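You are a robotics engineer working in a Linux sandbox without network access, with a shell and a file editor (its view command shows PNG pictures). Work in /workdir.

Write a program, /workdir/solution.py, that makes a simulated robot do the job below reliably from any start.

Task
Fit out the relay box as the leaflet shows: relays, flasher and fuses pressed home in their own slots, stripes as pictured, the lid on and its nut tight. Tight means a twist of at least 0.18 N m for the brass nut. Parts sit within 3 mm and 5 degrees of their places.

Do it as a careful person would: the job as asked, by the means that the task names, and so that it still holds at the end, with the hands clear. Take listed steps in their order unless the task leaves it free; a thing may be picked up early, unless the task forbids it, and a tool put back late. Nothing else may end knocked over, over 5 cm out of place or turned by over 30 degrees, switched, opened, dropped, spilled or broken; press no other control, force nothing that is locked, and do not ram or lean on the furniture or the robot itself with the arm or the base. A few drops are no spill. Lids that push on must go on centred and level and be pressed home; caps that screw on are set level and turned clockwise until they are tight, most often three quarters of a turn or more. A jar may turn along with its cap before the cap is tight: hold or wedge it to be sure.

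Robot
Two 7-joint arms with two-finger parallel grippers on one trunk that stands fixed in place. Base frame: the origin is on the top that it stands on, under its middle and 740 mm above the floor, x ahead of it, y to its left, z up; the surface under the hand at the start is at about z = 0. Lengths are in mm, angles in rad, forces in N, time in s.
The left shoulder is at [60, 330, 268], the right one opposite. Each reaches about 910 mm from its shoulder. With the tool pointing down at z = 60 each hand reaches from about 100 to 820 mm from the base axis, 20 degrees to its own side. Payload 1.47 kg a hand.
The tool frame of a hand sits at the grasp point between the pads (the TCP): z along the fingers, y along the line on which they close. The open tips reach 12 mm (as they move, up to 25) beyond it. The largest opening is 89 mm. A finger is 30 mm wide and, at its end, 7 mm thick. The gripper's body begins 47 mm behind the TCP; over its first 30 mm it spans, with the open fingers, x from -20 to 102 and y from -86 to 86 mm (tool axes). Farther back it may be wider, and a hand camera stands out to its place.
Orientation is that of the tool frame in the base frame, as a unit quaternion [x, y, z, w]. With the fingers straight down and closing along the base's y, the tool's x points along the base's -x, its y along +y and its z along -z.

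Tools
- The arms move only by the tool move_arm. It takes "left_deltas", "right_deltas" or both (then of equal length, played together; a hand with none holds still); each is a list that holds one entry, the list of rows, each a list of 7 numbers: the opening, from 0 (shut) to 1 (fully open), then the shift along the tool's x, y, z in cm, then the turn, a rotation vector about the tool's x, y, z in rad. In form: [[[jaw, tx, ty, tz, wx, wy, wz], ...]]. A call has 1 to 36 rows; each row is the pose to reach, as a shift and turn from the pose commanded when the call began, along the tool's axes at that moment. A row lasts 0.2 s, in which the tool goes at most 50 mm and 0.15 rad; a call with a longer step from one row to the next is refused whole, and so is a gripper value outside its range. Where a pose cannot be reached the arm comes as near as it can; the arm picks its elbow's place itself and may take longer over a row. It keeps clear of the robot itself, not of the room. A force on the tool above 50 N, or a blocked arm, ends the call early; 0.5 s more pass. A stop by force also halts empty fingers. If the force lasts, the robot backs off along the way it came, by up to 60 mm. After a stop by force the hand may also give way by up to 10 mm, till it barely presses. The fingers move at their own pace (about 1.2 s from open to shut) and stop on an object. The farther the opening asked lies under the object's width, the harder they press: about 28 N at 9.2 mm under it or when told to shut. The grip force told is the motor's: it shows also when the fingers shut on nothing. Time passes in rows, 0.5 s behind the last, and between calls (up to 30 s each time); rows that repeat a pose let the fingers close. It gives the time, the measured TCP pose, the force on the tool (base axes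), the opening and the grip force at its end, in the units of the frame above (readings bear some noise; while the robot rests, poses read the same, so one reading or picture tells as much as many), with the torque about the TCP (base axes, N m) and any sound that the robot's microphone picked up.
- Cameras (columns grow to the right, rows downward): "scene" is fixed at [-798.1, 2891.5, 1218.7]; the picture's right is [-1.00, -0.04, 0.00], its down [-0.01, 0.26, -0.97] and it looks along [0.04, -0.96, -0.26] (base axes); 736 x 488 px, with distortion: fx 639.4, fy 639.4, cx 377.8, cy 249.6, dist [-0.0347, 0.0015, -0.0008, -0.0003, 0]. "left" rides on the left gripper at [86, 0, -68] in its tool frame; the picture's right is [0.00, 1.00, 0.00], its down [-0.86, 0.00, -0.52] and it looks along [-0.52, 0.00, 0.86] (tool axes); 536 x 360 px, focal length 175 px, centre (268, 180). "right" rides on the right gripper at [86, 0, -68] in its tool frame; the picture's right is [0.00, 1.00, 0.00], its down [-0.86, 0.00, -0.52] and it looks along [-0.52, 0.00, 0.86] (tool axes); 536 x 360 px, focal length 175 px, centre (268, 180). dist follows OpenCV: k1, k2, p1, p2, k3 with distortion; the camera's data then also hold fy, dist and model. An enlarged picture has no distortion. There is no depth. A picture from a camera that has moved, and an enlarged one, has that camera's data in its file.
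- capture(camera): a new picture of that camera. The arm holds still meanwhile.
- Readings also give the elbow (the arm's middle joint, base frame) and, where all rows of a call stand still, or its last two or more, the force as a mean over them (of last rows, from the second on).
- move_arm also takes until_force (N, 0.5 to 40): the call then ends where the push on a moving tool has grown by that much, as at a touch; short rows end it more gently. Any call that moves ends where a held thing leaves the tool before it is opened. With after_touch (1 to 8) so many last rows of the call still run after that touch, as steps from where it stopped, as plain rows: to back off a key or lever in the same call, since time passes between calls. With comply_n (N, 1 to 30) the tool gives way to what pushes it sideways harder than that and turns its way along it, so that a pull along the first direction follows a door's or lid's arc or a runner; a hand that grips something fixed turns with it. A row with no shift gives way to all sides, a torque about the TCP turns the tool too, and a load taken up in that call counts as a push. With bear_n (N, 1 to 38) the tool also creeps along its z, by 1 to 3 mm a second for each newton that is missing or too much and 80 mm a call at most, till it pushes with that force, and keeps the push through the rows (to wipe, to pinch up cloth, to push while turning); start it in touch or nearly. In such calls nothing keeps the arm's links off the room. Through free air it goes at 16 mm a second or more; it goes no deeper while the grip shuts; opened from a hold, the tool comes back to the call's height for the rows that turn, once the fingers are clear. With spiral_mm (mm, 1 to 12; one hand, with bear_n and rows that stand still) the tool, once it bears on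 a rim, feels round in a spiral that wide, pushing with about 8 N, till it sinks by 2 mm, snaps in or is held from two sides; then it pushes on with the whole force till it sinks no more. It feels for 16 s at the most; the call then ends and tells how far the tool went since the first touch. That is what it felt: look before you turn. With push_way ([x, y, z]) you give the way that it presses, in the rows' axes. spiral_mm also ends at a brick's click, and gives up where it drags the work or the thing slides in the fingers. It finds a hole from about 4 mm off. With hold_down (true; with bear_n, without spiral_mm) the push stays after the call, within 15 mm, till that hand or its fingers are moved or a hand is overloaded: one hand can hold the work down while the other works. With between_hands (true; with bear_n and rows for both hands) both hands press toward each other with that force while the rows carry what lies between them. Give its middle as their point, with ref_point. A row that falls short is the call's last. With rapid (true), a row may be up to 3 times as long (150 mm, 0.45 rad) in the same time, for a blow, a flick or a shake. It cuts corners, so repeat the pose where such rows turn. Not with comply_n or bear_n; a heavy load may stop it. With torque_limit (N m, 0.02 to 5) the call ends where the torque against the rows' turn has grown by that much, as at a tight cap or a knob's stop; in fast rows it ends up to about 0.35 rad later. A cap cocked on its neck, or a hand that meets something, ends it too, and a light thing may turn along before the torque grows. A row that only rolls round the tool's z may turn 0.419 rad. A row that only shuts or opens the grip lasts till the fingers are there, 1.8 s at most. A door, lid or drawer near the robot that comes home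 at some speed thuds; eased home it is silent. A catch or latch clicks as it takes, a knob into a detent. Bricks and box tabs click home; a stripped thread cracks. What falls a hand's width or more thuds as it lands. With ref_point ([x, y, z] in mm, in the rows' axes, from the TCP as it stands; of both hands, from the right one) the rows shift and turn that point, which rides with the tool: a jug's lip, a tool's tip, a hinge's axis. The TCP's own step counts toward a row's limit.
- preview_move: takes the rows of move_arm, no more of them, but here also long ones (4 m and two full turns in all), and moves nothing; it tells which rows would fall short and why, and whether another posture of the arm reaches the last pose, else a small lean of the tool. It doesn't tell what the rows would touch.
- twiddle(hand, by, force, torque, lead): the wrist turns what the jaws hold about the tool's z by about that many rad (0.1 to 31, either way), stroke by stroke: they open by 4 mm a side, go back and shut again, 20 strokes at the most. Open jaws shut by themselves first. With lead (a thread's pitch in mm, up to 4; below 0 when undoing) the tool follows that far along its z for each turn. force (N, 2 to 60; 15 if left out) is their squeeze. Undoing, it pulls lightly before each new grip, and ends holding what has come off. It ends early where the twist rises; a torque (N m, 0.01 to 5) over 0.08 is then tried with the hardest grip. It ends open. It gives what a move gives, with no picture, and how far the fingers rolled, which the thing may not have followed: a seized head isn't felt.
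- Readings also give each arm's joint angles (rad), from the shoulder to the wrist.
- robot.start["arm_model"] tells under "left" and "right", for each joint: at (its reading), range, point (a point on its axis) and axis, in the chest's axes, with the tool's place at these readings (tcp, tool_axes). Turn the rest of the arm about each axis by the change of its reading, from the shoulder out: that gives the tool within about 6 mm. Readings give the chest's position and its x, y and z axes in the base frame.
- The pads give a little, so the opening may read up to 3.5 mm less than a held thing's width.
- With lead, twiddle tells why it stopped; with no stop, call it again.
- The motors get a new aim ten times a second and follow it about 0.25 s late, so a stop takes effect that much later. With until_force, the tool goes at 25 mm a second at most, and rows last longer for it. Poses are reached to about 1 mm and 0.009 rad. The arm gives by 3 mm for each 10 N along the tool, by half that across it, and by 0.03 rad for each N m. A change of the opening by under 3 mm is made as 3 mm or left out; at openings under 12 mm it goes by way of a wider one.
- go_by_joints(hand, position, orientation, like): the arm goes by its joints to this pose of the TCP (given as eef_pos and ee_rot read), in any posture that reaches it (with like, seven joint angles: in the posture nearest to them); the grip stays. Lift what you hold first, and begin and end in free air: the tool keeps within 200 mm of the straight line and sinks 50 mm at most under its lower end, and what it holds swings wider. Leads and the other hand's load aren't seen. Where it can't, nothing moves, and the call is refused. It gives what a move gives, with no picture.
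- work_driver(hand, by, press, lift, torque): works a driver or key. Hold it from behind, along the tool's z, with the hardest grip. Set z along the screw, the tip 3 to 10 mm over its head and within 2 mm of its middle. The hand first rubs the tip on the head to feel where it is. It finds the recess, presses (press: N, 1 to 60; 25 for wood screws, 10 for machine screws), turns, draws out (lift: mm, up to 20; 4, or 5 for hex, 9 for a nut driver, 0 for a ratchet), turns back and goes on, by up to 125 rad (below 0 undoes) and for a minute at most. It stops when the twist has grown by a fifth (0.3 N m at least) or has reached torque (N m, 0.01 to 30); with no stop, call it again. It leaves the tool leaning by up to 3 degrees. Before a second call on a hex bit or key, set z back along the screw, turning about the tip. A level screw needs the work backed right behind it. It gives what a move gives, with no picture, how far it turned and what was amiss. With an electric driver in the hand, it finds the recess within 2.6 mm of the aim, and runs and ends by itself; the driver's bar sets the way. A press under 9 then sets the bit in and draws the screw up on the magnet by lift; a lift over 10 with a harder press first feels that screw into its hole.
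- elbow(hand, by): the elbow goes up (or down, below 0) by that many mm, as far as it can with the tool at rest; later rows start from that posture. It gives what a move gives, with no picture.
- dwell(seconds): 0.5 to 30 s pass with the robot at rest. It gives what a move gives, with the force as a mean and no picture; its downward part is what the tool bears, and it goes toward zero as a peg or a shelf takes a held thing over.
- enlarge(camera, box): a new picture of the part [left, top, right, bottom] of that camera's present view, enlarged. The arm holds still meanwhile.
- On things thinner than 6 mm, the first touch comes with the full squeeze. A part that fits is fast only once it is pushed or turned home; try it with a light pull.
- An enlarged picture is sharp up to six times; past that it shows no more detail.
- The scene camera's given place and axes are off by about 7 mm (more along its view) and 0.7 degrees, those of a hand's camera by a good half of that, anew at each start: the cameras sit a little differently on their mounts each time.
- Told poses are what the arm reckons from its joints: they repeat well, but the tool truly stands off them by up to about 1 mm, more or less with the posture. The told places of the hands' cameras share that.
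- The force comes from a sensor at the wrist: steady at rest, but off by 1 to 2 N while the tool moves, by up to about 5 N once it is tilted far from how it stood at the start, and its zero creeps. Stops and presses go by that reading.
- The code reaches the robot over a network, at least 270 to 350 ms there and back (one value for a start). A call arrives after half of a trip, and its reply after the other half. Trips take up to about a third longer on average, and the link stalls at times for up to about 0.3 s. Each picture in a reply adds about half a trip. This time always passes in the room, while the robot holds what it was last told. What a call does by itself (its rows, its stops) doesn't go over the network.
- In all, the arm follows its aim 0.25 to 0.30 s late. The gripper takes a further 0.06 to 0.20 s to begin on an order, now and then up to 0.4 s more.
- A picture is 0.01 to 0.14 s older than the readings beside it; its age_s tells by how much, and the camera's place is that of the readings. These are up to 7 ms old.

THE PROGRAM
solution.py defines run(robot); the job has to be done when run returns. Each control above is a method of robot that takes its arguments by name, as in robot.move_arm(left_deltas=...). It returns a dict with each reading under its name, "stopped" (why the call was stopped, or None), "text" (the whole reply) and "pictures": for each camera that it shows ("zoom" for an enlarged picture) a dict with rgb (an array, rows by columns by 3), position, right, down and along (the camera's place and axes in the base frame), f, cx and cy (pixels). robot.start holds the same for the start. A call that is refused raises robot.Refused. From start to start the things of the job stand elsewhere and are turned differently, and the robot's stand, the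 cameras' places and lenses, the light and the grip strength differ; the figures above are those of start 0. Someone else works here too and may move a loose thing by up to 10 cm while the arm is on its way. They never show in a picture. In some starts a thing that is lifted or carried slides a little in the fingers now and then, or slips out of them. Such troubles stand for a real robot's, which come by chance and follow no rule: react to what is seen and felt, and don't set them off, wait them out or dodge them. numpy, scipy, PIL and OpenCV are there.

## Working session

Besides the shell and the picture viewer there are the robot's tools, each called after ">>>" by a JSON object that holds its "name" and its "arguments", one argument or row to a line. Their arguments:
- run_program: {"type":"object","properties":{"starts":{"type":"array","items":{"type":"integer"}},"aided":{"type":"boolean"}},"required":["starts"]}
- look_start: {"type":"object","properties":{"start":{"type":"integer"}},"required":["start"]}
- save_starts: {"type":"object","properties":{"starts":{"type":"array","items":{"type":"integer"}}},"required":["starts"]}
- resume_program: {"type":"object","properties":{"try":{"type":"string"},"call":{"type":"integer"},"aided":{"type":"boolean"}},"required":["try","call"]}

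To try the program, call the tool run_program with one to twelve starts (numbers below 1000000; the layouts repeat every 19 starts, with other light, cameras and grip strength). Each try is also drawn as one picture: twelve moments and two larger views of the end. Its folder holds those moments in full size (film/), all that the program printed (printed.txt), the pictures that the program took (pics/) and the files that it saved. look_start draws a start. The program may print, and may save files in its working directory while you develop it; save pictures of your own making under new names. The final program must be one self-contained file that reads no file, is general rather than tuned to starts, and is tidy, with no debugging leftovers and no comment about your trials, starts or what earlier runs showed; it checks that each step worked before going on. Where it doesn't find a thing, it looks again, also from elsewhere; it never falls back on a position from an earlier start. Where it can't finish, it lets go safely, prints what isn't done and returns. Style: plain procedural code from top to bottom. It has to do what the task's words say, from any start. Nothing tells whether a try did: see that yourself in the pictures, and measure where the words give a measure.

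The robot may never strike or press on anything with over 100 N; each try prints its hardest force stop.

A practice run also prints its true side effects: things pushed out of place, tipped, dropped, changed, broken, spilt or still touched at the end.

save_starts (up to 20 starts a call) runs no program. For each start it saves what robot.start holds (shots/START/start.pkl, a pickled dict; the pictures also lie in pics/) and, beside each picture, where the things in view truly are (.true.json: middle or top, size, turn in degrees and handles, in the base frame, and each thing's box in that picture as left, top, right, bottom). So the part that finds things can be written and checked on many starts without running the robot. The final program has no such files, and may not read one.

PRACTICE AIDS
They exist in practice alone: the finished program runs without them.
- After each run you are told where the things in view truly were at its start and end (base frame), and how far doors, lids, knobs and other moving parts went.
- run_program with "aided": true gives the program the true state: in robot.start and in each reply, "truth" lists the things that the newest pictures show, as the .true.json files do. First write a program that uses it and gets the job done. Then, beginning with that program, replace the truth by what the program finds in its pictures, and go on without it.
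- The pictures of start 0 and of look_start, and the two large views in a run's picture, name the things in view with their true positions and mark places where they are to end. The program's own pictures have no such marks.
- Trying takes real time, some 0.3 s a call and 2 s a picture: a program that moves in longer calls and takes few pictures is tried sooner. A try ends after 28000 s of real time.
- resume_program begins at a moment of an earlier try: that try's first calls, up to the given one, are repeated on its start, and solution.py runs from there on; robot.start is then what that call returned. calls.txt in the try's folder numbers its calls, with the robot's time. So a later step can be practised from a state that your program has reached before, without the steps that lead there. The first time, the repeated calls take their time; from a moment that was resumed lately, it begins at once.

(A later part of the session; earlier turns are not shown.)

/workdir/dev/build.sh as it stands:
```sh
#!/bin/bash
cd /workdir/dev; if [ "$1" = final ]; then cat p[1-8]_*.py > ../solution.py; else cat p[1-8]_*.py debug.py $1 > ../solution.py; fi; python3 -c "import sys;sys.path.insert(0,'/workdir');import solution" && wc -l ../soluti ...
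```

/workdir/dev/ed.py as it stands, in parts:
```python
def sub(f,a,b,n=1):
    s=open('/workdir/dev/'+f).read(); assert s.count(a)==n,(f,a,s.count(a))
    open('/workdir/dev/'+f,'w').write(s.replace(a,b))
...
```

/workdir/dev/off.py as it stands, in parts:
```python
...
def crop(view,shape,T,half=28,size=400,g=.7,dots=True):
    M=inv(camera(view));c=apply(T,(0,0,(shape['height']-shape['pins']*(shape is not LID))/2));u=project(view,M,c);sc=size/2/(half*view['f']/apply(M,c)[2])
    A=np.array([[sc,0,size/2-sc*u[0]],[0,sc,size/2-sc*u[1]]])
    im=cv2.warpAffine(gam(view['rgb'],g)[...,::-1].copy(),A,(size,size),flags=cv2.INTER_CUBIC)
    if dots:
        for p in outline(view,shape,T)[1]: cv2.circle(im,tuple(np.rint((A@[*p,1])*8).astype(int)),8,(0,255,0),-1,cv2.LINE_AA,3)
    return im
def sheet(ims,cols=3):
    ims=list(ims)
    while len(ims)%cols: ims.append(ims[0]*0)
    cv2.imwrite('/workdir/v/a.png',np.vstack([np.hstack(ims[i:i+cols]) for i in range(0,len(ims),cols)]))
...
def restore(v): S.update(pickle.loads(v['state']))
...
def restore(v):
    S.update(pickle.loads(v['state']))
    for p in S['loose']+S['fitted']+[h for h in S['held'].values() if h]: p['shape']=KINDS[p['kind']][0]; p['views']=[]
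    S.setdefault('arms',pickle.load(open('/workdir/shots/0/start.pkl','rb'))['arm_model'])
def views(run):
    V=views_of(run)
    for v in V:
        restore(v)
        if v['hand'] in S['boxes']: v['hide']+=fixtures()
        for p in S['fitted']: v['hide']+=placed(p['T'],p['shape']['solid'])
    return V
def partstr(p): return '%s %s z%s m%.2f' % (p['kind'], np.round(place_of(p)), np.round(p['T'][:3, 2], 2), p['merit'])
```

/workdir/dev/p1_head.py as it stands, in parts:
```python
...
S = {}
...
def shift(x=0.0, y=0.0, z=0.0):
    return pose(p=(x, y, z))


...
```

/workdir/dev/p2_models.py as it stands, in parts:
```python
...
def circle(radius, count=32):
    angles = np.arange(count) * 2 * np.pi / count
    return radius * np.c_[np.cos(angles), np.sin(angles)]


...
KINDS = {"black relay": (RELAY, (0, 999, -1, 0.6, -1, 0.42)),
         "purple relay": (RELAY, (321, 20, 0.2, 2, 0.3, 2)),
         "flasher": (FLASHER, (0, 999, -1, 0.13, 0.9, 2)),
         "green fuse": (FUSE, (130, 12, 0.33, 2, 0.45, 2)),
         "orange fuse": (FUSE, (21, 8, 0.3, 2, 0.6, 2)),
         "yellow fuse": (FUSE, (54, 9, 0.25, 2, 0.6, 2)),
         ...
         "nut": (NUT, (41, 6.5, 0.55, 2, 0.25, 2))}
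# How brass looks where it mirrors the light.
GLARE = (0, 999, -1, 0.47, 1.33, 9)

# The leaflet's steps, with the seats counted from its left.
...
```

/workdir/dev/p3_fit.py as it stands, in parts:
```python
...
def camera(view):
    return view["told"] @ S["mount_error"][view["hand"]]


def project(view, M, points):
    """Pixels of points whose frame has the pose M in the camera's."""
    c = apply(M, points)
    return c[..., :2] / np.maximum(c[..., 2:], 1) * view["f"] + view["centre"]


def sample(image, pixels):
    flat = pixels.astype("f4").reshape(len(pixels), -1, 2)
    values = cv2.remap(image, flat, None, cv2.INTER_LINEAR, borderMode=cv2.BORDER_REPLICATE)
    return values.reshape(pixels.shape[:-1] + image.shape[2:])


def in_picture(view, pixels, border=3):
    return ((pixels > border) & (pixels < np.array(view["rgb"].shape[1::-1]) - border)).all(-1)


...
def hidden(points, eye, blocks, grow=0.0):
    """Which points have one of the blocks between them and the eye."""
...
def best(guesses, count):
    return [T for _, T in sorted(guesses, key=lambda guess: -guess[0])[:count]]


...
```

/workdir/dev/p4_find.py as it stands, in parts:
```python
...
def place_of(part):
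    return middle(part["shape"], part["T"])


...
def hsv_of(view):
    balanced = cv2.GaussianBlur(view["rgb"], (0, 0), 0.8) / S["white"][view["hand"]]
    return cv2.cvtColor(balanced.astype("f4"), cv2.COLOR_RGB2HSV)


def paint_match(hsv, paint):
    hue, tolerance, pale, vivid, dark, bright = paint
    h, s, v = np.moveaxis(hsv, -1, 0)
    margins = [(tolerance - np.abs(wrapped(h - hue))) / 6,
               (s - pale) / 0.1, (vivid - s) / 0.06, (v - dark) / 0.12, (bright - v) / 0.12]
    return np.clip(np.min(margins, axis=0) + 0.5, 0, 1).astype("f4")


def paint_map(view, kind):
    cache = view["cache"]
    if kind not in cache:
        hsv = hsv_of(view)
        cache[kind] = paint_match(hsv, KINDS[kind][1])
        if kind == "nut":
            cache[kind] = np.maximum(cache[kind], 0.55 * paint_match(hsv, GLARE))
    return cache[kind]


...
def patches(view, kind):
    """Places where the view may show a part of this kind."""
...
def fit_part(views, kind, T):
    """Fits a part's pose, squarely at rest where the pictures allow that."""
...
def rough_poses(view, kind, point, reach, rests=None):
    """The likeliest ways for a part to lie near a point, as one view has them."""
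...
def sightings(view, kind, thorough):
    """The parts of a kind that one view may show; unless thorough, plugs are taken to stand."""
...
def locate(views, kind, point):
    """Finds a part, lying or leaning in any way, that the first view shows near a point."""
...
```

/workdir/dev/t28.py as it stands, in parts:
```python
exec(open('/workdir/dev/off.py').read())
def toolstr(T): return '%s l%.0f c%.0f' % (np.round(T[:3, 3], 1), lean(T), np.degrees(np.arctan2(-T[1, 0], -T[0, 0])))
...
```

```bash
cd /workdir && cat > dev/t30.py <<'EOF'
exec(open('/workdir/dev/off.py').read())
run=sys.argv[1]; p=np.array([float(x) for x in sys.argv[2].split(',')]); kind=sys.argv[3]
V=views(run); ims=[]
for i,v in enumerate(V):
    if v['name'] not in ('survey','<hook>'): continue
    restore(v); S.setdefault('hints',[])
    M=inv(camera(v)); u=project(v,M,p)
    if in_picture(v,u[None])[0]:
        pl=[q for q in patches(v,kind) if norm((q-p)[:2])<25]
        s=''
        for q in pl:
            r=rough_poses(v,kind,q,6)
            f=max((fit_part([v],kind,T) for T in best(r,3)),key=lambda a:a['merit'])
            s+=' | %s rough %.2f %s'%(np.round(q),r[0][0],partstr(f))
        print(i,v['hand'],v['name'],np.round(u),v['rgb'].shape,'hidden',hidden(p[None],camera(v)[:3,3],v['hide'])[0],s)
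        ims.append(crop(v,KINDS[kind][0],shift(*p)@shift(z=-7),half=60,size=330,g=1,dots=False))
sheet(ims,4)
EOF
python3 dev/t30.py 023_start48 84,-165,8 nut; grep -n '\*survey' -A14 runs/023_start48/notes.txt | head -50 | cut -c1-220
```

```text
15 right survey [ 62. 152.] (360, 536, 3) hidden False 
16 right survey [329.   4.] (360, 536, 3) hidden False 
173 right survey [181. 329.] (360, 536, 3) hidden False 
174 right survey [142.  51.] (360, 536, 3) hidden False 
178 right survey [301. 247.] (360, 536, 3) hidden False 
201 right survey [417. 312.] (360, 536, 3) hidden False 
202 right survey [119. 264.] (360, 536, 3) hidden False 
206 right survey [370. 181.] (360, 536, 3) hidden False 
217 right survey [ 71. 228.] (360, 536, 3) hidden False  | [  88. -167.    9.] rough 0.80 nut [  85. -165.    8.] z[-0. -0.  1.] m0.83
218 right survey [271.   8.] (360, 536, 3) hidden False  | [  73. -168.    9.] rough 0.68 nut [  78. -169.    8.] z[0.82 0.39 0.42] m0.63 | [  85. -157.    9.] rough 0.68 nut [  85. -165.    8.] z[-0. -0.  1.] m0.80
222 right survey [218. 268.] (360, 536, 3) hidden False  | [  88. -166.    9.] rough 0.64 nut [  85. -165.    7.] z[0. 0. 1.] m0.81
39:[62 #42] *survey left ((55, 230, 370), 25, 17) 32.4s 
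40-    orange fuse [271. 266.  16.] z[ 0.04 -1.   -0.  ] m1.01
41-    blue fuse [246. 406.  16.] z[ 1.    0.07 -0.  ] m1.00
42-    yellow fuse [356. 289.  16.] z[-0.02 -1.    0.  ] m0.99
43-    black relay [313. 375.  43.] z[-0. -0.  1.] m0.98
44-    yellow fuse [251. 326.  16.] z[-0.32  0.95  0.  ] m0.94
45-    purple relay [313. 319.  43.] z[-0.  0.  1.] m0.94
46-    black relay [312. 207.  43.] z[-0.  0.  1.] m0.92
47-    flasher [310. 263.  32.] z[0.29 0.   0.96] m0.81
48-    red fuse [412. 302.   6.] z[ 0.8  -0.23 -0.56] m0.75
49-    green fuse [405. 408.   7.] z[ 0.35 -0.91 -0.21] m0.71 
50-    hints [('lid', 259, 304, 66), ('nut', 315, 264, 39)]
51-[62 #42] *STEP surveying
52-[102 #44] mv21 l [325.5 481.7 345.1] l3 c-180 F [0.4, -0.4, -0.3] w 14.8 g 0.2 q -0.3 -0.6 -0.2 2.2 -0.1 1.5 -0.4 
53-[104 #45] mv4 l [319.6 520.1 340.1] l0 c-150 F [0.0, 0.1, -0.2] w 14.8 g 0.1 q -0.4 -0.5 -0.2 2.2 -0.1 1.5 -0.0 
--
60:[111 #52] *survey right ((55, 230, 370), 25, 17) 17.0s 
61-    orange fuse [271. 266.  16.] z[ 0.04 -1.   -0.  ] m1.01
62-    blue fuse [246. 406.  16.] z[ 1.    0.07 -0.  ] m1.00
63-    yellow fuse [356. 289.  16.] z[-0.02 -1.    0.  ] m0.99
64-    black relay [313. 375.  43.] z[-0. -0.  1.] m0.98
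65-    yellow fuse [251. 326.  16.] z[-0.32  0.95  0.  ] m0.94
66-    purple relay [313. 319.  43.] z[-0.  0.  1.] m0.94
67-    black relay [312. 207.  43.] z[-0.  0.  1.] m0.92
68-    flasher [310. 263.  32.] z[0.29 0.   0.96] m0.81
69-    red fuse [412. 302.   6.] z[ 0.8  -0.23 -0.56] m0.75
70-    green fuse [405. 408.   7.] z[ 0.35 -0.91 -0.21] m0.71
71-    lid [ 295. -193.   69.] z[0. 0. 1.] m0.91
72-    yellow fuse [  85. -166.    7.] z[ 0.09 -0.99 -0.12] m0.72 
73-    hints [('lid', 259, 304, 66), ('nut', 315, 264, 39), ('black relay', 330, -184, 25)]
74-[111 #52] *STEP fitting the black relay
--
1085:[1541 #869] *survey left ((-40, 290, 300), 90, 15) 15.2s 
1086-    nut [316. 283.  42.] z[ 0. -1. -0.] m0.74
1087-    nut [180. 282.  42.] z[-0.01 -1.   -0.  ] m0.68 
1088-    hints [('nut', 313, 245, 42), ('nut', 295, 314, 42), ('nut', 295, 368, 42), ('nut', 313, 196, 42), ('nut', 207, 317, 39), ('nut', 207, 209, 38)]
1089-[1564 #871] mv17 l [320.3 520.4 340.2] l0 c-150 F [-0.4, 0.0, -0.4] w 14.4 g 0.1 q -0.3 -0.5 -0.2 2.2 -0.1 1.5 0.0 
1090-[1569 #873] mv17 r [ 256.1 -239.8  299.2] l15 c-90 F [-0.2, -0.6, -0.1] w 88.8 g 0.1 q 0.6 -1.1 -0.2 2.6 0.0 1.5 -1.2 
1091-[1569 #874] pic 173 r survey
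1092-[1569 #875] pic 174 r survey
1093-[1569 #876] pic 175 r survey
1094-[1569 #877] pic 176 r survey
1095-[1569 #878] pic 177 r survey
1096-[1569 #879] pic 178 r survey
1097:[1569 #879] *survey right ((-40, 290, 300), 90, 15) 0.3s 
1098-    nut [316. 283.  42.] z[ 0. -1. -0.] m0.74
1099-    nut [180. 282.  42.] z[-0.01 -1.   -0.  ] m0.68 
1100-    hints [('nut', 313, 245, 42), ('nut', 295, 314, 42), ('nut', 295, 368, 42), ('nut', 313, 196, 42), ('nut', 207, 317, 39), ('nut', 207, 209, 38)]
1101-[1577 #881] mv17 r [ 320.8 -519.7  340.3] l0 c150 F [0.3, -0.4, -0.1] w 15.2 g 0.0 q -0.2 -0.6 -0.3 2.2 -0.2 1.5 0.1 
1102-[1580 #883] mv7 l [240.  283.6 192.6] l0 c180 F [-0.3, 0.3, -0.2] w 60.4 g 0.1 q 0.1 -1.1 0.2 2.9 0.2 1.4 0.1 
```

View /workdir/v/a.png

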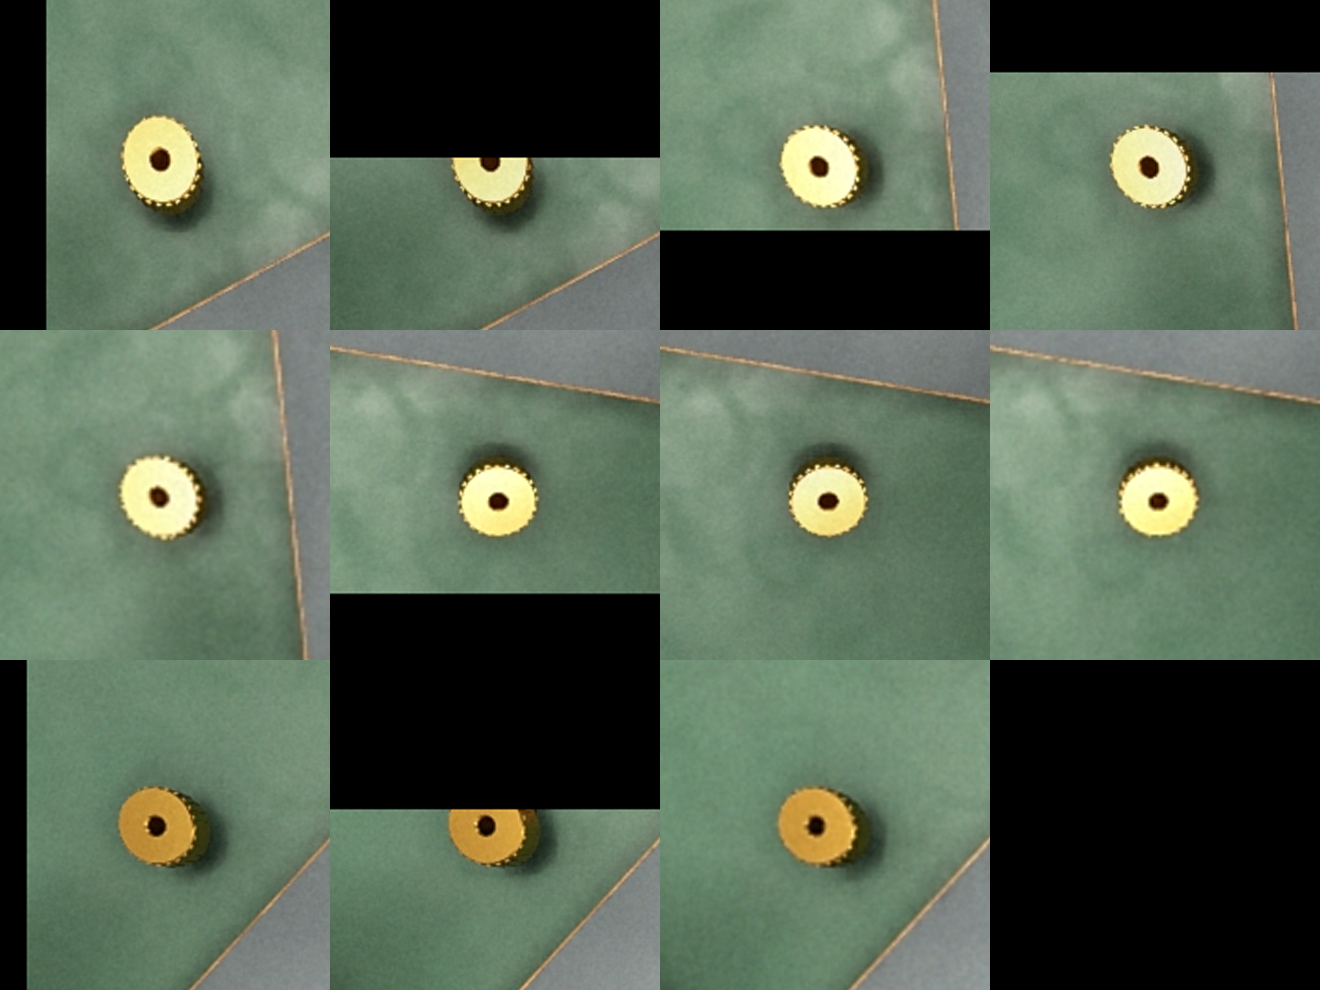

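```bash
cd /workdir && cat > dev/t31.py <<'EOF'
exec(open('/workdir/dev/off.py').read())
import os
for run in sys.argv[1:]:
    V=views(run); out=[]
    for i,v in enumerate(V):
        if v['name'] not in ('survey','close_views') or not v['truth']: continue
        restore(v)
        t=[t for t in v['truth'] if 'nut' in t['name']]
        if not t: continue
        p=np.array(t[0]['centre'],float)
        pts=p+np.c_[circle(9,12),np.full(12,7.)]
        M=inv(camera(v)); u=project(v,M,pts)
        if in_picture(v,u).all() and not hidden(p[None]+(0,0,8),camera(v)[:3,3],v['hide'])[0]:
            hsv=hsv_of(v); c=np.median(hsv[u[:,1].round().astype(int),u[:,0].round().astype(int)],axis=0)
            out.append('%d%s%s h%.0f s%.2f v%.2f p%.2f raw%s'%(i,v['hand'][0],v['name'][0],*c,sample(paint_map(v,'nut'),u).mean(),np.median(v['rgb'][u[:,1].round().astype(int),u[:,0].round().astype(int)],axis=0).astype(int).tolist()))
    print(run,np.round(S['white']['right']),'\n   '+'\n   '.join(out[:6]))
EOF
python3 dev/t31.py 023_start48 023_start35 023_start37 023_start38 022_start22 022_start24 022_start28 022_start30 022_start33 020_start23 020_start25 020_start32 2>&1 | cut -c1-120
```

```text
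023_start48 [200. 196. 193.] 
   15rs h58 s0.33 v1.24 p0.00 raw[245, 241, 161]
   173rs h63 s0.25 v1.29 p0.07 raw[253, 252, 186]
   174rs h63 s0.25 v1.23 p0.00 raw[243, 242, 178]
   178rs h63 s0.26 v1.27 p0.02 raw[251, 250, 181]
   201rs h60 s0.34 v1.28 p0.06 raw[255, 249, 162]
   202rs h58 s0.35 v1.24 p0.00 raw[245, 238, 155]
023_start35 [178. 181. 183.] 
   11ls h49 s0.49 v1.60 p0.36 raw[252, 218, 120]
   15rs h42 s0.65 v1.33 p1.00 raw[236, 192, 86]
   147lc h42 s0.66 v1.40 p0.98 raw[220, 169, 72]
   148lc h42 s0.66 v1.38 p1.00 raw[217, 167, 70]
023_start37 [141. 156. 169.] 
   15rs h58 s0.04 v1.46 p0.55 raw[205, 227, 237]
   16rs h45 s0.11 v1.68 p0.55 raw[237, 255, 255]
   61rs h58 s0.09 v1.56 p0.55 raw[219, 241, 238]
   63rs h55 s0.09 v1.56 p0.55 raw[222, 241, 241]
   66rs h55 s0.09 v1.58 p0.55 raw[223, 245, 242]
   90rs h57 s0.08 v1.60 p0.55 raw[225, 247, 246]
023_start38 [154. 162. 160.] 
   16rs h42 s0.65 v1.41 p1.00 raw[218, 183, 78]
   152rc h42 s0.65 v1.49 p0.96 raw[230, 193, 86]
   153rc h52 s0.36 v1.55 p0.49 raw[239, 240, 160]
   155rc h37 s0.76 v0.65 p0.89 raw[99, 73, 23]
   156rc h51 s0.31 v1.62 p0.53 raw[251, 252, 180]
022_start22 [160. 166. 171.] 
   15rs h42 s0.64 v0.67 p0.50 raw[93, 83, 38]
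   155rc h41 s0.77 v0.49 p0.95 raw[77, 59, 20]
   156rc h44 s0.72 v0.43 p0.54 raw[67, 60, 21]
   158rc h42 s0.63 v1.44 p0.78 raw[231, 193, 90]
   159rc h40 s0.69 v1.11 p1.00 raw[178, 140, 59]
022_start24 [159. 159. 155.] 
   15rs h43 s0.06 v1.55 p0.55 raw[247, 242, 225]
   16rs h41 s0.06 v1.53 p0.55 raw[243, 238, 222]
   171rc h42 s0.66 v1.38 p1.00 raw[219, 176, 73]
   172rc h40 s0.69 v1.18 p1.00 raw[187, 143, 57]
022_start28 [166. 166. 162.] 
   11ls h36 s0.76 v0.51 p0.66 raw[92, 65, 22]
   55lc h36 s0.77 v0.58 p0.57 raw[104, 70, 22]
   56lc h37 s0.72 v0.61 p0.48 raw[108, 91, 35]
   71lc h45 s0.68 v0.40 p0.49 raw[58, 52, 20]
   72lc h43 s0.56 v0.50 p0.44 raw[75, 69, 33]
   138lc h38 s0.77 v0.51 p0.70 raw[89, 60, 17]
022_start30 [158. 168. 179.] 
   11ls h42 s0.63 v1.33 p0.99 raw[215, 186, 91]
   15rs h38 s0.69 v1.24 p1.00 raw[194, 156, 69]
   128rc h46 s0.52 v1.58 p0.55 raw[249, 232, 133]
   129rc h51 s0.42 v1.61 p0.35 raw[253, 253, 166]
   168lc h41 s0.67 v1.15 p1.00 raw[186, 157, 71]
   169lc h40 s0.67 v1.23 p1.00 raw[198, 166, 76]
022_start33 [160. 166. 170.] 
   16rs h40 s0.68 v1.21 p1.00 raw[193, 155, 65]
   144rc h42 s0.64 v1.37 p0.97 raw[220, 185, 83]
   145rc h52 s0.25 v1.48 p0.52 raw[237, 240, 189]
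   147rc h36 s0.76 v0.57 p0.82 raw[91, 66, 23]
   148rc h50 s0.22 v1.59 p0.55 raw[255, 255, 212]
020_start23 [160. 165. 166.] 
   11ls h41 s0.65 v1.10 p1.00 raw[183, 155, 71]
   15rs h41 s0.65 v1.41 p1.00 raw[226, 186, 83]
   109lc h52 s0.22 v1.45 p0.55 raw[242, 249, 205]
   110lc h51 s0.41 v1.26 p0.01 raw[210, 208, 134]
   160lc h42 s0.62 v1.39 p0.84 raw[231, 199, 96]
   161lc h41 s0.66 v1.27 p1.00 raw[212, 177, 78]
020_start25 [178. 180. 180.] 
   16rs h36 s0.78 v0.45 p0.68 raw[79, 55, 18]
   139rc h36 s0.74 v0.58 p0.78 raw[104, 74, 28]
   140rc h36 s0.74 v0.58 p0.80 raw[104, 73, 27]
   148rc h36 s0.76 v0.48 p0.71 raw[85, 60, 21]
   149rc h36 s0.77 v0.49 p0.71 raw[88, 62, 21]
   151rc h36 s0.75 v0.58 p0.82 raw[103, 73, 25]
020_start32 [168. 170. 170.] 
   11ls h39 s0.70 v0.99 p1.00 raw[189, 138, 54]
   15rs h45 s0.56 v1.48 p0.55 raw[247, 215, 110]
   124lc h61 s0.25 v1.34 p0.32 raw[255, 249, 182]
   125lc h66 s0.25 v1.37 p0.47 raw[255, 254, 186]
   159rc h42 s0.65 v1.28 p1.00 raw[215, 176, 75]
   160rc h42 s0.66 v1.29 p1.00 raw[215, 175, 73]
```

```bash
cd /workdir && cat > dev/t32.py <<'EOF'
exec(open('/workdir/dev/off.py').read())
for run in sys.argv[1:]:
    V=[v for v in views(run) if v['name']=='survey'][:8]; out=[]
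    t=[t for v in V for t in v['truth'] if 'nut' in t['name']]
    p=np.array(t[0]['centre'],float) if t else np.zeros(3)
    for v in V:
        restore(v); S['loose']=[]; S['fitted']=[]
        for part in sightings(v,'nut',False):
            out.append((part['merit'],norm((place_of(part)-p)[:2])<15))
    print(run,np.round(p),'true',['%.2f'%m for m,ok in sorted(out)[::-1] if ok],'false',['%.2f'%m for m,ok in sorted(out)[::-1] if not ok],flush=True)
EOF
R="023_start48 023_start35 023_start36 023_start37 023_start38 023_start39 022_start22 022_start24 022_start28 022_start30 022_start33 020_start23 020_start25 020_start32"
python3 dev/t32.py $R 2>&1 | cut -c1-170
python3 - <<'EOF'
exec(open('/workdir/dev/ed.py').read())
sub('p4_find','''            cache[kind] = np.maximum(cache[kind], 0.55 * paint_match(hsv, GLARE))''','''            cache[kind] = np.max([cache[kind], 0.7 * paint_match(hsv, SHEEN),
                                  0.55 * paint_match(hsv, GLARE)], axis=0)''') if 0 else None
EOF
cat dev/ed.py
```

```text
023_start48 [  83. -165.    8.] true [] false ['0.54', '0.51']
023_start35 [226.  -2.  20.] true ['0.76', '0.66', '0.60'] false ['0.54', '0.50', '0.48', '0.46', '0.46', '0.45', '0.44']
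023_start36 [ 131. -221.   20.] true ['0.45'] false ['0.49']
023_start37 [ 220. -205.   20.] true ['0.76', '0.74'] false ['0.56', '0.53', '0.46']
023_start38 [ 201. -338.   20.] true ['0.81', '0.77', '0.70'] false ['0.48', '0.43', '0.42']
023_start39 [208. -62.  20.] true ['0.86', '0.82', '0.76', '0.61'] false ['0.55', '0.46']
022_start22 [167. -32.  12.] true ['0.81'] false ['0.52']
022_start24 [ 154. -126.   20.] true ['0.68', '0.66', '0.64', '0.63'] false ['0.73', '0.59', '0.54', '0.48']
022_start28 [113.  23.  13.] true ['0.70', '0.70', '0.45'] false ['0.47']
022_start30 [129. -28.  20.] true ['0.81', '0.77', '0.69', '0.66'] false ['0.50', '0.47', '0.46', '0.43', '0.43']
022_start33 [ 190. -338.   20.] true ['0.77', '0.76', '0.73', '0.70'] false ['0.50', '0.49', '0.48', '0.48', '0.45', '0.45', '0.44', '0.42']
020_start23 [184.  51.  20.] true ['0.82', '0.78', '0.66', '0.54'] false ['0.43', '0.42']
020_start25 [ 161. -343.   20.] true ['0.76', '0.71', '0.68', '0.67'] false ['0.48', '0.43', '0.43']
020_start32 [215. -98.  20.] true ['0.84', '0.83', '0.75'] false ['0.48']
def sub(f,a,b,n=1):
    s=open('/workdir/dev/'+f).read(); assert s.count(a)==n,(f,a,s.count(a))
    open('/workdir/dev/'+f,'w').write(s.replace(a,b))
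def between(f,a,b,new):
    s=open('/workdir/dev/'+f).read(); i=s.index(a); j=s.index(b,i) if b else len(s)
    open('/workdir/dev/'+f,'w').write(s[:i]+new+s[j:])
```

```bash
cd /workdir && python3 - <<'EOF'
exec(open('/workdir/dev/ed.py').read())
sub('p4_find.py','''            cache[kind] = np.maximum(cache[kind], 0.55 * paint_match(hsv, GLARE))
''','''            for paint, weight in GLARES:
                cache[kind] = np.maximum(cache[kind], weight * paint_match(hsv, paint))
''')
sub('p2_models.py','''# How brass looks where it mirrors the light.
GLARE = (0, 999, -1, 0.47, 1.33, 9)
''','''# How brass looks where it mirrors the light, pale yellow or white, and how much each counts.
GLARES = [((56, 15, 0.17, 0.62, 1.1, 9), 0.75), ((0, 999, -1, 0.47, 1.25, 9), 0.55)]
''')
EOF
R="023_start48 023_start35 023_start36 023_start37 023_start38 023_start39 022_start22 022_start24 022_start28 022_start30 022_start33 020_start23 020_start25 020_start32"
python3 dev/t32.py $R 2>&1 | cut -c1-170; python3 dev/t30.py 023_start36 131,-221,20 nut | head -8 | cut -c1-200;  python3 dev/t31.py 023_start36
```

```text
023_start48 [  83. -165.    8.] true ['0.84', '0.82'] false ['0.62', '0.59', '0.57', '0.56', '0.52', '0.45', '0.45', '0.45', '0.43', '0.43']
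023_start35 [226.  -2.  20.] true ['0.86', '0.86', '0.76', '0.60'] false ['0.57', '0.55', '0.54', '0.51', '0.46', '0.46']
023_start36 [ 131. -221.   20.] true ['0.68', '0.65', '0.65', '0.63'] false ['0.55', '0.54', '0.53', '0.53', '0.45']
023_start37 [ 220. -205.   20.] true ['0.76', '0.74'] false ['0.68', '0.54', '0.54', '0.51', '0.43']
023_start38 [ 201. -338.   20.] true ['0.81', '0.77', '0.70'] false ['0.54', '0.51', '0.51', '0.51', '0.50', '0.50', '0.49', '0.48']
023_start39 [208. -62.  20.] true ['0.86', '0.82', '0.76', '0.61'] false ['0.55', '0.54', '0.47', '0.45', '0.44']
022_start22 [167. -32.  12.] true ['0.81'] false ['0.76', '0.69', '0.65', '0.54', '0.48', '0.46', '0.46', '0.45']
022_start24 [ 154. -126.   20.] true ['0.68', '0.68', '0.64', '0.64'] false ['0.82', '0.74', '0.74', '0.56', '0.51', '0.49', '0.49', '0.49', '0.44']
022_start28 [113.  23.  13.] true ['0.73', '0.69'] false ['0.55', '0.53', '0.44', '0.43']
022_start30 [129. -28.  20.] true ['0.79', '0.77', '0.69', '0.66'] false ['0.55', '0.53', '0.47', '0.47', '0.43']
022_start33 [ 190. -338.   20.] true ['0.77', '0.76', '0.73', '0.70'] false ['0.57', '0.57', '0.55', '0.55', '0.53', '0.53', '0.50', '0.47', '0.46', '0.45', '0.45']
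020_start23 [184.  51.  20.] true ['0.82', '0.78', '0.74', '0.54'] false ['0.53', '0.47', '0.42']
020_start25 [ 161. -343.   20.] true ['0.76', '0.71', '0.68', '0.67'] false ['0.58', '0.48', '0.44', '0.44', '0.43']
020_start32 [215. -98.  20.] true ['0.86', '0.84', '0.81', '0.79'] false ['0.48', '0.48', '0.47']
15 right survey [ 22. 250.] (360, 536, 3) hidden False  | [ 119. -221.    9.] rough 0.73 nut [ 125. -224.   10.] z[0.35 0.28 0.89] m0.63 | [ 136. -219.   21.] rough 0.64 nut [ 128. -223.   20.] z[0.41
16 right survey [285. 109.] (360, 536, 3) hidden False  | [ 118. -224.    9.] rough 0.72 nut [ 124. -224.    9.] z[0.33 0.25 0.91] m0.65 | [ 136. -221.   21.] rough 0.66 nut [ 130. -221.   20.] z[0. 0
023_start36 [190. 194. 197.] 
   15rs h53 s0.44 v1.34 p0.75 raw[255, 247, 149]
   16rs h49 s0.46 v1.24 p0.75 raw[236, 221, 132]
```

```bash
cd /workdir && cat > dev/t33.py <<'EOF'
exec(open('/workdir/dev/off.py').read())
for run in sys.argv[1:]:
    V=views(run); done=[]
    for i in range(len(V)-1):
        a,b=V[i],V[i+1]
        if a['name']!='close_views' or b['name']!='close_views' or b is None: continue
        restore(b)
        for t in a['truth'] or []:
            if 'fuse' not in t['name']: continue
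            p=np.array(t['centre'],float)
            if p[2]>50 or any(norm(p-d)<10 for d in done): continue
            if not all(in_picture(v,project(v,inv(camera(v)),p)[None])[0] for v in (a,b)): continue
            pl=[q for q in patches(a,'yellow fuse') if norm((q-p)[:2])<14]
            if not pl: continue
            done.append(p)
            f=locate([a,b],'yellow fuse',pl[0])
            nl=[q for q in patches(a,'nut') if norm((q-p)[:2])<20]
            n=[locate([a,b],'nut',q)['merit'] for q in nl[:2]]
            print(run,i,np.round(p),'fuse %.2f'%f['merit'],'nut',np.round(n,2),flush=True)
EOF
python3 dev/t33.py 023_start48 023_start35 023_start37 023_start38 022_start22 022_start24 022_start28 022_start30 022_start33 2>&1 | cut -c1-120
```

```text
023_start48 19 [355. 295.  17.] fuse 0.84 nut []
023_start48 46 [253. 319.  17.] fuse 0.79 nut [0.36]
023_start48 90 [152.  84.  17.] fuse 0.86 nut [0.3]
023_start48 122 [155. 113.  17.] fuse 0.82 nut [0.29]
023_start35 19 [419. 329.  13.] fuse 0.91 nut [0.5]
023_start35 37 [426. 245.  17.] fuse 0.87 nut [0.46]
023_start35 83 [203. -81.  17.] fuse 0.96 nut [0.27]
023_start37 19 [306. 275.  17.] fuse 0.87 nut [0.55]
023_start37 28 [240.  52.  17.] fuse 0.66 nut [0.48]
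023_start37 138 [208. -17.  17.] fuse 0.93 nut [0.2  0.26]
023_start38 46 [237. 100.  35.] fuse 0.92 nut [0.42]
023_start38 89 [236. -13.  17.] fuse 0.92 nut [0.27 0.2 ]
022_start22 28 [247. 160.  17.] fuse 0.90 nut [0.53 0.44]
022_start22 37 [292. 358.  17.] fuse 0.88 nut [0.48]
022_start22 87 [244. 113.  17.] fuse 0.88 nut []
022_start22 92 [204.  53.  17.] fuse 0.88 nut [0.25]
022_start24 19 [239. 223.  17.] fuse 0.89 nut [0.51]
022_start24 107 [154.  -2.  17.] fuse 0.81 nut []
022_start24 136 [188. 111.  17.] fuse 0.87 nut [0.26 0.43]
022_start28 19 [287. 372.  17.] fuse 0.87 nut [0.32]
022_start28 19 [248. 329.  17.] fuse 0.90 nut [0.6]
022_start28 87 [ 154. -118.   17.] fuse 0.99 nut [0.35]
022_start30 19 [312. 316.  17.] fuse 0.93 nut [0.36]
022_start30 96 [367. 276.  17.] fuse 0.95 nut [0.45]
022_start30 99 [248. 125.  17.] fuse 0.89 nut []
022_start30 128 [191. -93.  17.] fuse 0.91 nut [0.38]
022_start33 46 [237. 100.  35.] fuse 0.92 nut [0.46]
022_start33 84 [ 245. -126.   17.] fuse 0.88 nut [0.33]
```

```bash
cd /workdir && dev/build.sh
```

```text
1966 ../solution.py
```

>>> {"name": "run_program", "arguments": {
  "starts": [36,39,40,42,45,46],
  "aided": true
}}

```text
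start 36: the program ran to its end; ended at 1676 s after 877 calls; force stops 0; side effects: none; picture: runs/024_start36/film.png
truly, at the start (base frame, mm): clear lid middle [360.0, -251.0, 43.0], turned 5.0 degrees; blade fuse middle [358.0, 431.0, 10.0], turned 70.0 degrees; blade fuse middle [263.0, 341.0, 17.0], turned 0.0 degrees; blade fuse middle [228.0, 366.0, 17.0], turned -64.0 degrees; blade fuse middle [187.0, 344.0, 35.0], turned -90.0 degrees; blade fuse middle [247.0, 272.0, 17.0], turned 13.0 degrees; blade fuse middle [196.0, 133.0, 17.0], turned -15.0 degrees; lamp relay middle [312.0, 375.0, 38.0], turned -90.0 degrees; lamp relay middle [312.0, 207.0, 38.0], turned 0.0 degrees; horn relay middle [312.0, 319.0, 38.0], turned 180.0 degrees; flasher can middle [312.0, 263.0, 41.0], turned -90.0 degrees; wiring leaflet middle [522.0, 50.0, 133.0], turned -90.0 degrees; ignition coil box middle [252.0, 525.0, 28.0], turned -84.0 degrees; relay box middle [297.0, 50.0, 69.0], turned -90.0 degrees; wiring board middle [262.0, 50.0, 15.0], turned -90.0 degrees; brake cylinder middle [152.0, 520.0, 23.0], turned -102.0 degrees
truly, at the end (base frame, mm): clear lid middle [299.0, 51.0, 80.0], turned 90.0 degrees; blade fuse middle [276.0, 122.0, 63.0], turned 90.0 degrees; blade fuse middle [276.0, 93.0, 63.0], turned -90.0 degrees; blade fuse middle [276.0, 6.0, 63.0], turned -90.0 degrees; blade fuse middle [275.0, 35.0, 63.0], turned -90.0 degrees; blade fuse middle [276.0, 64.0, 63.0], turned 90.0 degrees; blade fuse middle [276.0, -23.0, 63.0], turned -90.0 degrees; lamp relay middle [327.0, 119.0, 66.0], turned -90.0 degrees; lamp relay middle [327.0, 73.0, 66.0], turned -90.0 degrees; horn relay middle [327.0, 27.0, 66.0], turned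 -90.0 degrees; flasher can middle [327.0, -19.0, 69.0], turned -90.0 degrees; brass nut middle [298.0, 50.0, 118.0], turned 172.0 degrees; ignition coil box middle [252.0, 525.0, 28.0], turned -84.0 degrees; red tape gun middle [265.0, -425.0, 29.0], turned 0.0 degrees; brake cylinder middle [152.0, 520.0, 23.0], turned -102.0 degrees
The relay box is fitted out.

start 39: the program ran to its end; ended at 1840 s after 990 calls; force stops 0; side effects: none; picture: runs/024_start39/film.png
truly, at the start (base frame, mm): clear lid middle [293.0, -279.0, 43.0], turned 29.0 degrees; blade fuse middle [251.0, 33.0, 17.0], turned -2.0 degrees; blade fuse middle [308.0, 200.0, 17.0], turned -35.0 degrees; blade fuse middle [317.0, 304.0, 17.0], turned 14.0 degrees; blade fuse middle [442.0, 286.0, 17.0], turned 9.0 degrees; blade fuse middle [406.0, 291.0, 17.0], turned -160.0 degrees; blade fuse middle [410.0, 239.0, 17.0], turned -44.0 degrees; lamp relay middle [362.0, 275.0, 38.0], turned -90.0 degrees; lamp relay middle [362.0, 107.0, 38.0], turned 0.0 degrees; horn relay middle [362.0, 219.0, 38.0], turned -180.0 degrees; flasher can middle [362.0, 163.0, 41.0], turned -90.0 degrees; brass nut middle [208.0, -62.0, 20.0], turned -97.0 degrees; relay box middle [347.0, -50.0, 69.0], turned -90.0 degrees; wiring leaflet middle [567.0, -31.0, 133.0], turned -90.0 degrees; wiring board middle [312.0, -50.0, 15.0], turned -90.0 degrees; ignition coil box middle [302.0, 425.0, 28.0], turned -84.0 degrees
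truly, at the end (base frame, mm): clear lid middle [349.0, -50.0, 80.0], turned 90.0 degrees; blade fuse middle [326.0, 22.0, 63.0], turned -90.0 degrees; blade fuse middle [326.0, -7.0, 63.0], turned -90.0 degrees; blade fuse middle [326.0, -36.0, 63.0], turned -90.0 degrees; blade fuse middle [326.0, -65.0, 63.0], turned 90.0 degrees; blade fuse middle [326.0, -94.0, 63.0], turned -90.0 degrees; blade fuse middle [326.0, -123.0, 63.0], turned -90.0 degrees; lamp relay middle [377.0, 19.0, 66.0], turned -90.0 degrees; lamp relay middle [377.0, -28.0, 66.0], turned -90.0 degrees; horn relay middle [377.0, -74.0, 66.0], turned -90.0 degrees; flasher can middle [377.0, -120.0, 69.0], turned -90.0 degrees; brass nut middle [348.0, -51.0, 119.0], turned 171.0 degrees; red tape gun middle [315.0, -525.0, 29.0], turned 0.0 degrees; ignition coil box middle [302.0, 425.0, 28.0], turned -84.0 degrees; brake cylinder middle [202.0, 420.0, 23.0], turned -102.0 degrees
While fitting the nut, the nut slipped out of the fingers.
While fitting the nut, the nut slipped out of the fingers.
The relay box is fitted out.

start 40: the program ran to its end; ended at 1465 s after 826 calls; force stops 0; side effects: none; picture: runs/024_start40/film.png
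truly, at the start (base frame, mm): clear lid middle [265.0, -237.0, 43.0], turned 161.0 degrees; blade fuse middle [420.0, 309.0, 17.0], turned -56.0 degrees; blade fuse middle [237.0, 380.0, 35.0], turned -90.0 degrees; blade fuse middle [310.0, 373.0, 17.0], turned -63.0 degrees; blade fuse middle [400.0, 416.0, 17.0], turned 96.0 degrees; blade fuse middle [414.0, 351.0, 17.0], turned -34.0 degrees; blade fuse middle [313.0, 274.0, 17.0], turned 135.0 degrees; lamp relay middle [362.0, 375.0, 38.0], turned -90.0 degrees; lamp relay middle [362.0, 207.0, 38.0], turned 0.0 degrees; horn relay middle [362.0, 319.0, 38.0], turned -180.0 degrees; flasher can middle [362.0, 263.0, 41.0], turned -90.0 degrees; brass nut middle [187.0, -18.0, 20.0], turned -120.0 degrees; ignition coil box middle [302.0, 525.0, 28.0], turned -84.0 degrees; relay box middle [347.0, 50.0, 69.0], turned -90.0 degrees; wiring board middle [312.0, 50.0, 15.0], turned -90.0 degrees; wiring leaflet middle [573.0, -7.0, 133.0], turned -92.0 degrees
truly, at the end (base frame, mm): clear lid middle [349.0, 51.0, 80.0], turned -90.0 degrees; blade fuse middle [325.0, 123.0, 63.0], turned 90.0 degrees; blade fuse middle [326.0, 94.0, 63.0], turned -90.0 degrees; blade fuse middle [326.0, 65.0, 63.0], turned 90.0 degrees; blade fuse middle [326.0, 36.0, 63.0], turned 90.0 degrees; blade fuse middle [326.0, 7.0, 63.0], turned 90.0 degrees; blade fuse middle [326.0, -22.0, 63.0], turned 90.0 degrees; lamp relay middle [377.0, 119.0, 66.0], turned -90.0 degrees; lamp relay middle [377.0, 73.0, 66.0], turned -90.0 degrees; horn relay middle [377.0, 27.0, 66.0], turned -90.0 degrees; flasher can middle [377.0, -19.0, 69.0], turned -90.0 degrees; brass nut middle [348.0, 50.0, 118.0], turned -146.0 degrees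; ignition coil box middle [302.0, 525.0, 28.0], turned -84.0 degrees; red tape gun middle [315.0, -425.0, 29.0], turned 0.0 degrees; brake cylinder middle [202.0, 520.0, 23.0], turned -102.0 degrees
While fitting the yellow fuse, the fingers missed the yellow fuse.
The relay box is fitted out.

start 42: the program ran to its end; ended at 1538 s after 872 calls; force stops 0; side effects: none; picture: runs/024_start42/film.png
truly, at the start (base frame, mm): clear lid middle [320.0, -179.0, 43.0], turned -20.0 degrees; blade fuse middle [409.0, 381.0, 17.0], turned -123.0 degrees; blade fuse middle [409.0, 329.0, 17.0], turned -35.0 degrees; blade fuse middle [322.0, 423.0, 17.0], turned 88.0 degrees; blade fuse middle [247.0, 110.0, 17.0], turned 9.0 degrees; blade fuse middle [445.0, 362.0, 17.0], turned 17.0 degrees; blade fuse middle [299.0, 349.0, 17.0], turned 10.0 degrees; lamp relay middle [362.0, 375.0, 38.0], turned -90.0 degrees; lamp relay middle [362.0, 207.0, 38.0], turned 0.0 degrees; horn relay middle [362.0, 319.0, 38.0], turned -180.0 degrees; flasher can middle [362.0, 263.0, 41.0], turned -90.0 degrees; brass nut middle [184.0, 51.0, 20.0], turned -16.0 degrees; relay box middle [347.0, 50.0, 69.0], turned -90.0 degrees; ignition coil box middle [302.0, 525.0, 28.0], turned -84.0 degrees; wiring board middle [312.0, 50.0, 15.0], turned -90.0 degrees; wiring leaflet middle [580.0, -4.0, 133.0], turned -91.0 degrees
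truly, at the end (base frame, mm): clear lid middle [349.0, 51.0, 80.0], turned 90.0 degrees; blade fuse middle [326.0, 123.0, 63.0], turned -90.0 degrees; blade fuse middle [326.0, 94.0, 63.0], turned 90.0 degrees; blade fuse middle [326.0, 7.0, 63.0], turned -90.0 degrees; blade fuse middle [326.0, 36.0, 63.0], turned 90.0 degrees; blade fuse middle [326.0, 65.0, 63.0], turned -90.0 degrees; blade fuse middle [326.0, -22.0, 63.0], turned 90.0 degrees; lamp relay middle [377.0, 119.0, 66.0], turned -90.0 degrees; lamp relay middle [377.0, 73.0, 66.0], turned -90.0 degrees; horn relay middle [377.0, 27.0, 66.0], turned -90.0 degrees; flasher can middle [377.0, -19.0, 69.0], turned -90.0 degrees; brass nut middle [348.0, 50.0, 118.0], turned -12.0 degrees; ignition coil box middle [302.0, 525.0, 28.0], turned -84.0 degrees; red tape gun middle [315.0, -425.0, 29.0], turned 0.0 degrees; brake cylinder middle [202.0, 520.0, 23.0], turned -102.0 degrees
The relay box is fitted out.

start 45: the program ran to its end; ended at 2193 s after 967 calls; force stops 0; side effects: none; picture: runs/024_start45/film.png
truly, at the start (base frame, mm): clear lid middle [295.0, -243.0, 43.0], turned -174.0 degrees; blade fuse middle [364.0, 424.0, 17.0], turned 89.0 degrees; blade fuse middle [440.0, 404.0, 17.0], turned 6.0 degrees; blade fuse middle [413.0, 321.0, 17.0], turned -59.0 degrees; blade fuse middle [284.0, 344.0, 17.0], turned -78.0 degrees; blade fuse middle [315.0, 388.0, 17.0], turned 5.0 degrees; blade fuse middle [284.0, 408.0, 17.0], turned 46.0 degrees; lamp relay middle [362.0, 375.0, 38.0], turned -90.0 degrees; lamp relay middle [362.0, 207.0, 38.0], turned 0.0 degrees; horn relay middle [362.0, 319.0, 38.0], turned -180.0 degrees; flasher can middle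 [362.0, 263.0, 41.0], turned -90.0 degrees; brass nut middle [211.0, -93.0, 20.0], turned -82.0 degrees; ignition coil box middle [302.0, 525.0, 28.0], turned -84.0 degrees; brake cylinder middle [202.0, 520.0, 23.0], turned -102.0 degrees; wiring leaflet middle [567.0, 88.0, 133.0], turned -92.0 degrees; relay box middle [347.0, 50.0, 69.0], turned -90.0 degrees
truly, at the end (base frame, mm): clear lid middle [326.0, -22.0, 85.0], turned -129.0 degrees; blade fuse middle [326.0, 123.0, 63.0], turned 90.0 degrees; blade fuse middle [326.0, 94.0, 63.0], turned 90.0 degrees; blade fuse middle [326.0, 65.0, 63.0], turned 90.0 degrees; blade fuse middle [326.0, 36.0, 63.0], turned 90.0 degrees; blade fuse middle [326.0, 7.0, 63.0], turned 90.0 degrees; blade fuse middle [326.0, -22.0, 63.0], turned 90.0 degrees; lamp relay middle [377.0, 119.0, 66.0], turned -91.0 degrees; lamp relay middle [377.0, 73.0, 66.0], turned -91.0 degrees; horn relay middle [377.0, 27.0, 66.0], turned -91.0 degrees; flasher can middle [377.0, -19.0, 69.0], turned -90.0 degrees; brass nut middle [211.0, -93.0, 20.0], turned -82.0 degrees; ignition coil box middle [302.0, 525.0, 28.0], turned -84.0 degrees; red tape gun middle [315.0, -425.0, 29.0], turned 0.0 degrees; brake cylinder middle [202.0, 520.0, 23.0], turned -102.0 degrees
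While fitting the lid, the lid slipped out of the fingers.
While fitting the lid, there is no way to get at the lid.
While fitting the lid, there is no way to get at the lid.
While fitting the lid, there is no way to get at the lid.
While fitting the lid, there is no way to get at the lid.
While fitting the lid, there is no way to get at the lid.
While fitting the lid, there is no way to get at the lid.
While fitting the lid, there is no way to get at the lid.
While fitting the lid, there is no way to get at the lid.
While fitting the lid, there is no way to get at the lid.
Stopped, as fitting the lid went wrong every time. Not done: lid, nut.

start 46: the program ran to its end; ended at 1497 s after 850 calls; force stops 0; side effects: none; picture: runs/024_start46/film.png
truly, at the start (base frame, mm): clear lid middle [357.0, -195.0, 43.0], turned -86.0 degrees; blade fuse middle [431.0, 356.0, 17.0], turned -62.0 degrees; blade fuse middle [338.0, 418.0, 17.0], turned 85.0 degrees; blade fuse middle [243.0, -38.0, 17.0], turned 80.0 degrees; blade fuse middle [421.0, 306.0, 17.0], turned 76.0 degrees; blade fuse middle [310.0, 282.0, 17.0], turned 36.0 degrees; blade fuse middle [419.0, 401.0, 17.0], turned 2.0 degrees; lamp relay middle [362.0, 375.0, 38.0], turned -90.0 degrees; lamp relay middle [362.0, 207.0, 38.0], turned 0.0 degrees; horn relay middle [362.0, 319.0, 38.0], turned -180.0 degrees; flasher can middle [362.0, 263.0, 41.0], turned -90.0 degrees; brass nut middle [188.0, -129.0, 20.0], turned 38.0 degrees; wiring leaflet middle [576.0, 84.0, 133.0], turned -89.0 degrees; relay box middle [347.0, 50.0, 69.0], turned -90.0 degrees; wiring board middle [312.0, 50.0, 15.0], turned -90.0 degrees; disc sander plug middle [800.0, 192.0, 200.0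], turned 180.0 degrees
truly, at the end (base frame, mm): clear lid middle [349.0, 51.0, 80.0], turned -90.0 degrees; blade fuse middle [326.0, 123.0, 63.0], turned 90.0 degrees; blade fuse middle [326.0, 94.0, 63.0], turned 90.0 degrees; blade fuse middle [326.0, 7.0, 63.0], turned -90.0 degrees; blade fuse middle [326.0, 36.0, 63.0], turned 90.0 degrees; blade fuse middle [326.0, 65.0, 63.0], turned 90.0 degrees; blade fuse middle [326.0, -22.0, 63.0], turned 90.0 degrees; lamp relay middle [377.0, 119.0, 66.0], turned -89.0 degrees; lamp relay middle [377.0, 73.0, 66.0], turned -90.0 degrees; horn relay middle [377.0, 27.0, 66.0], turned -90.0 degrees; flasher can middle [377.0, -19.0, 69.0], turned -91.0 degrees; brass nut middle [348.0, 50.0, 118.0], turned 18.0 degrees; ignition coil box middle [302.0, 525.0, 28.0], turned -84.0 degrees; red tape gun middle [315.0, -425.0, 29.0], turned 0.0 degrees; brake cylinder middle [202.0, 520.0, 23.0], turned -102.0 degrees
The relay box is fitted out.
```

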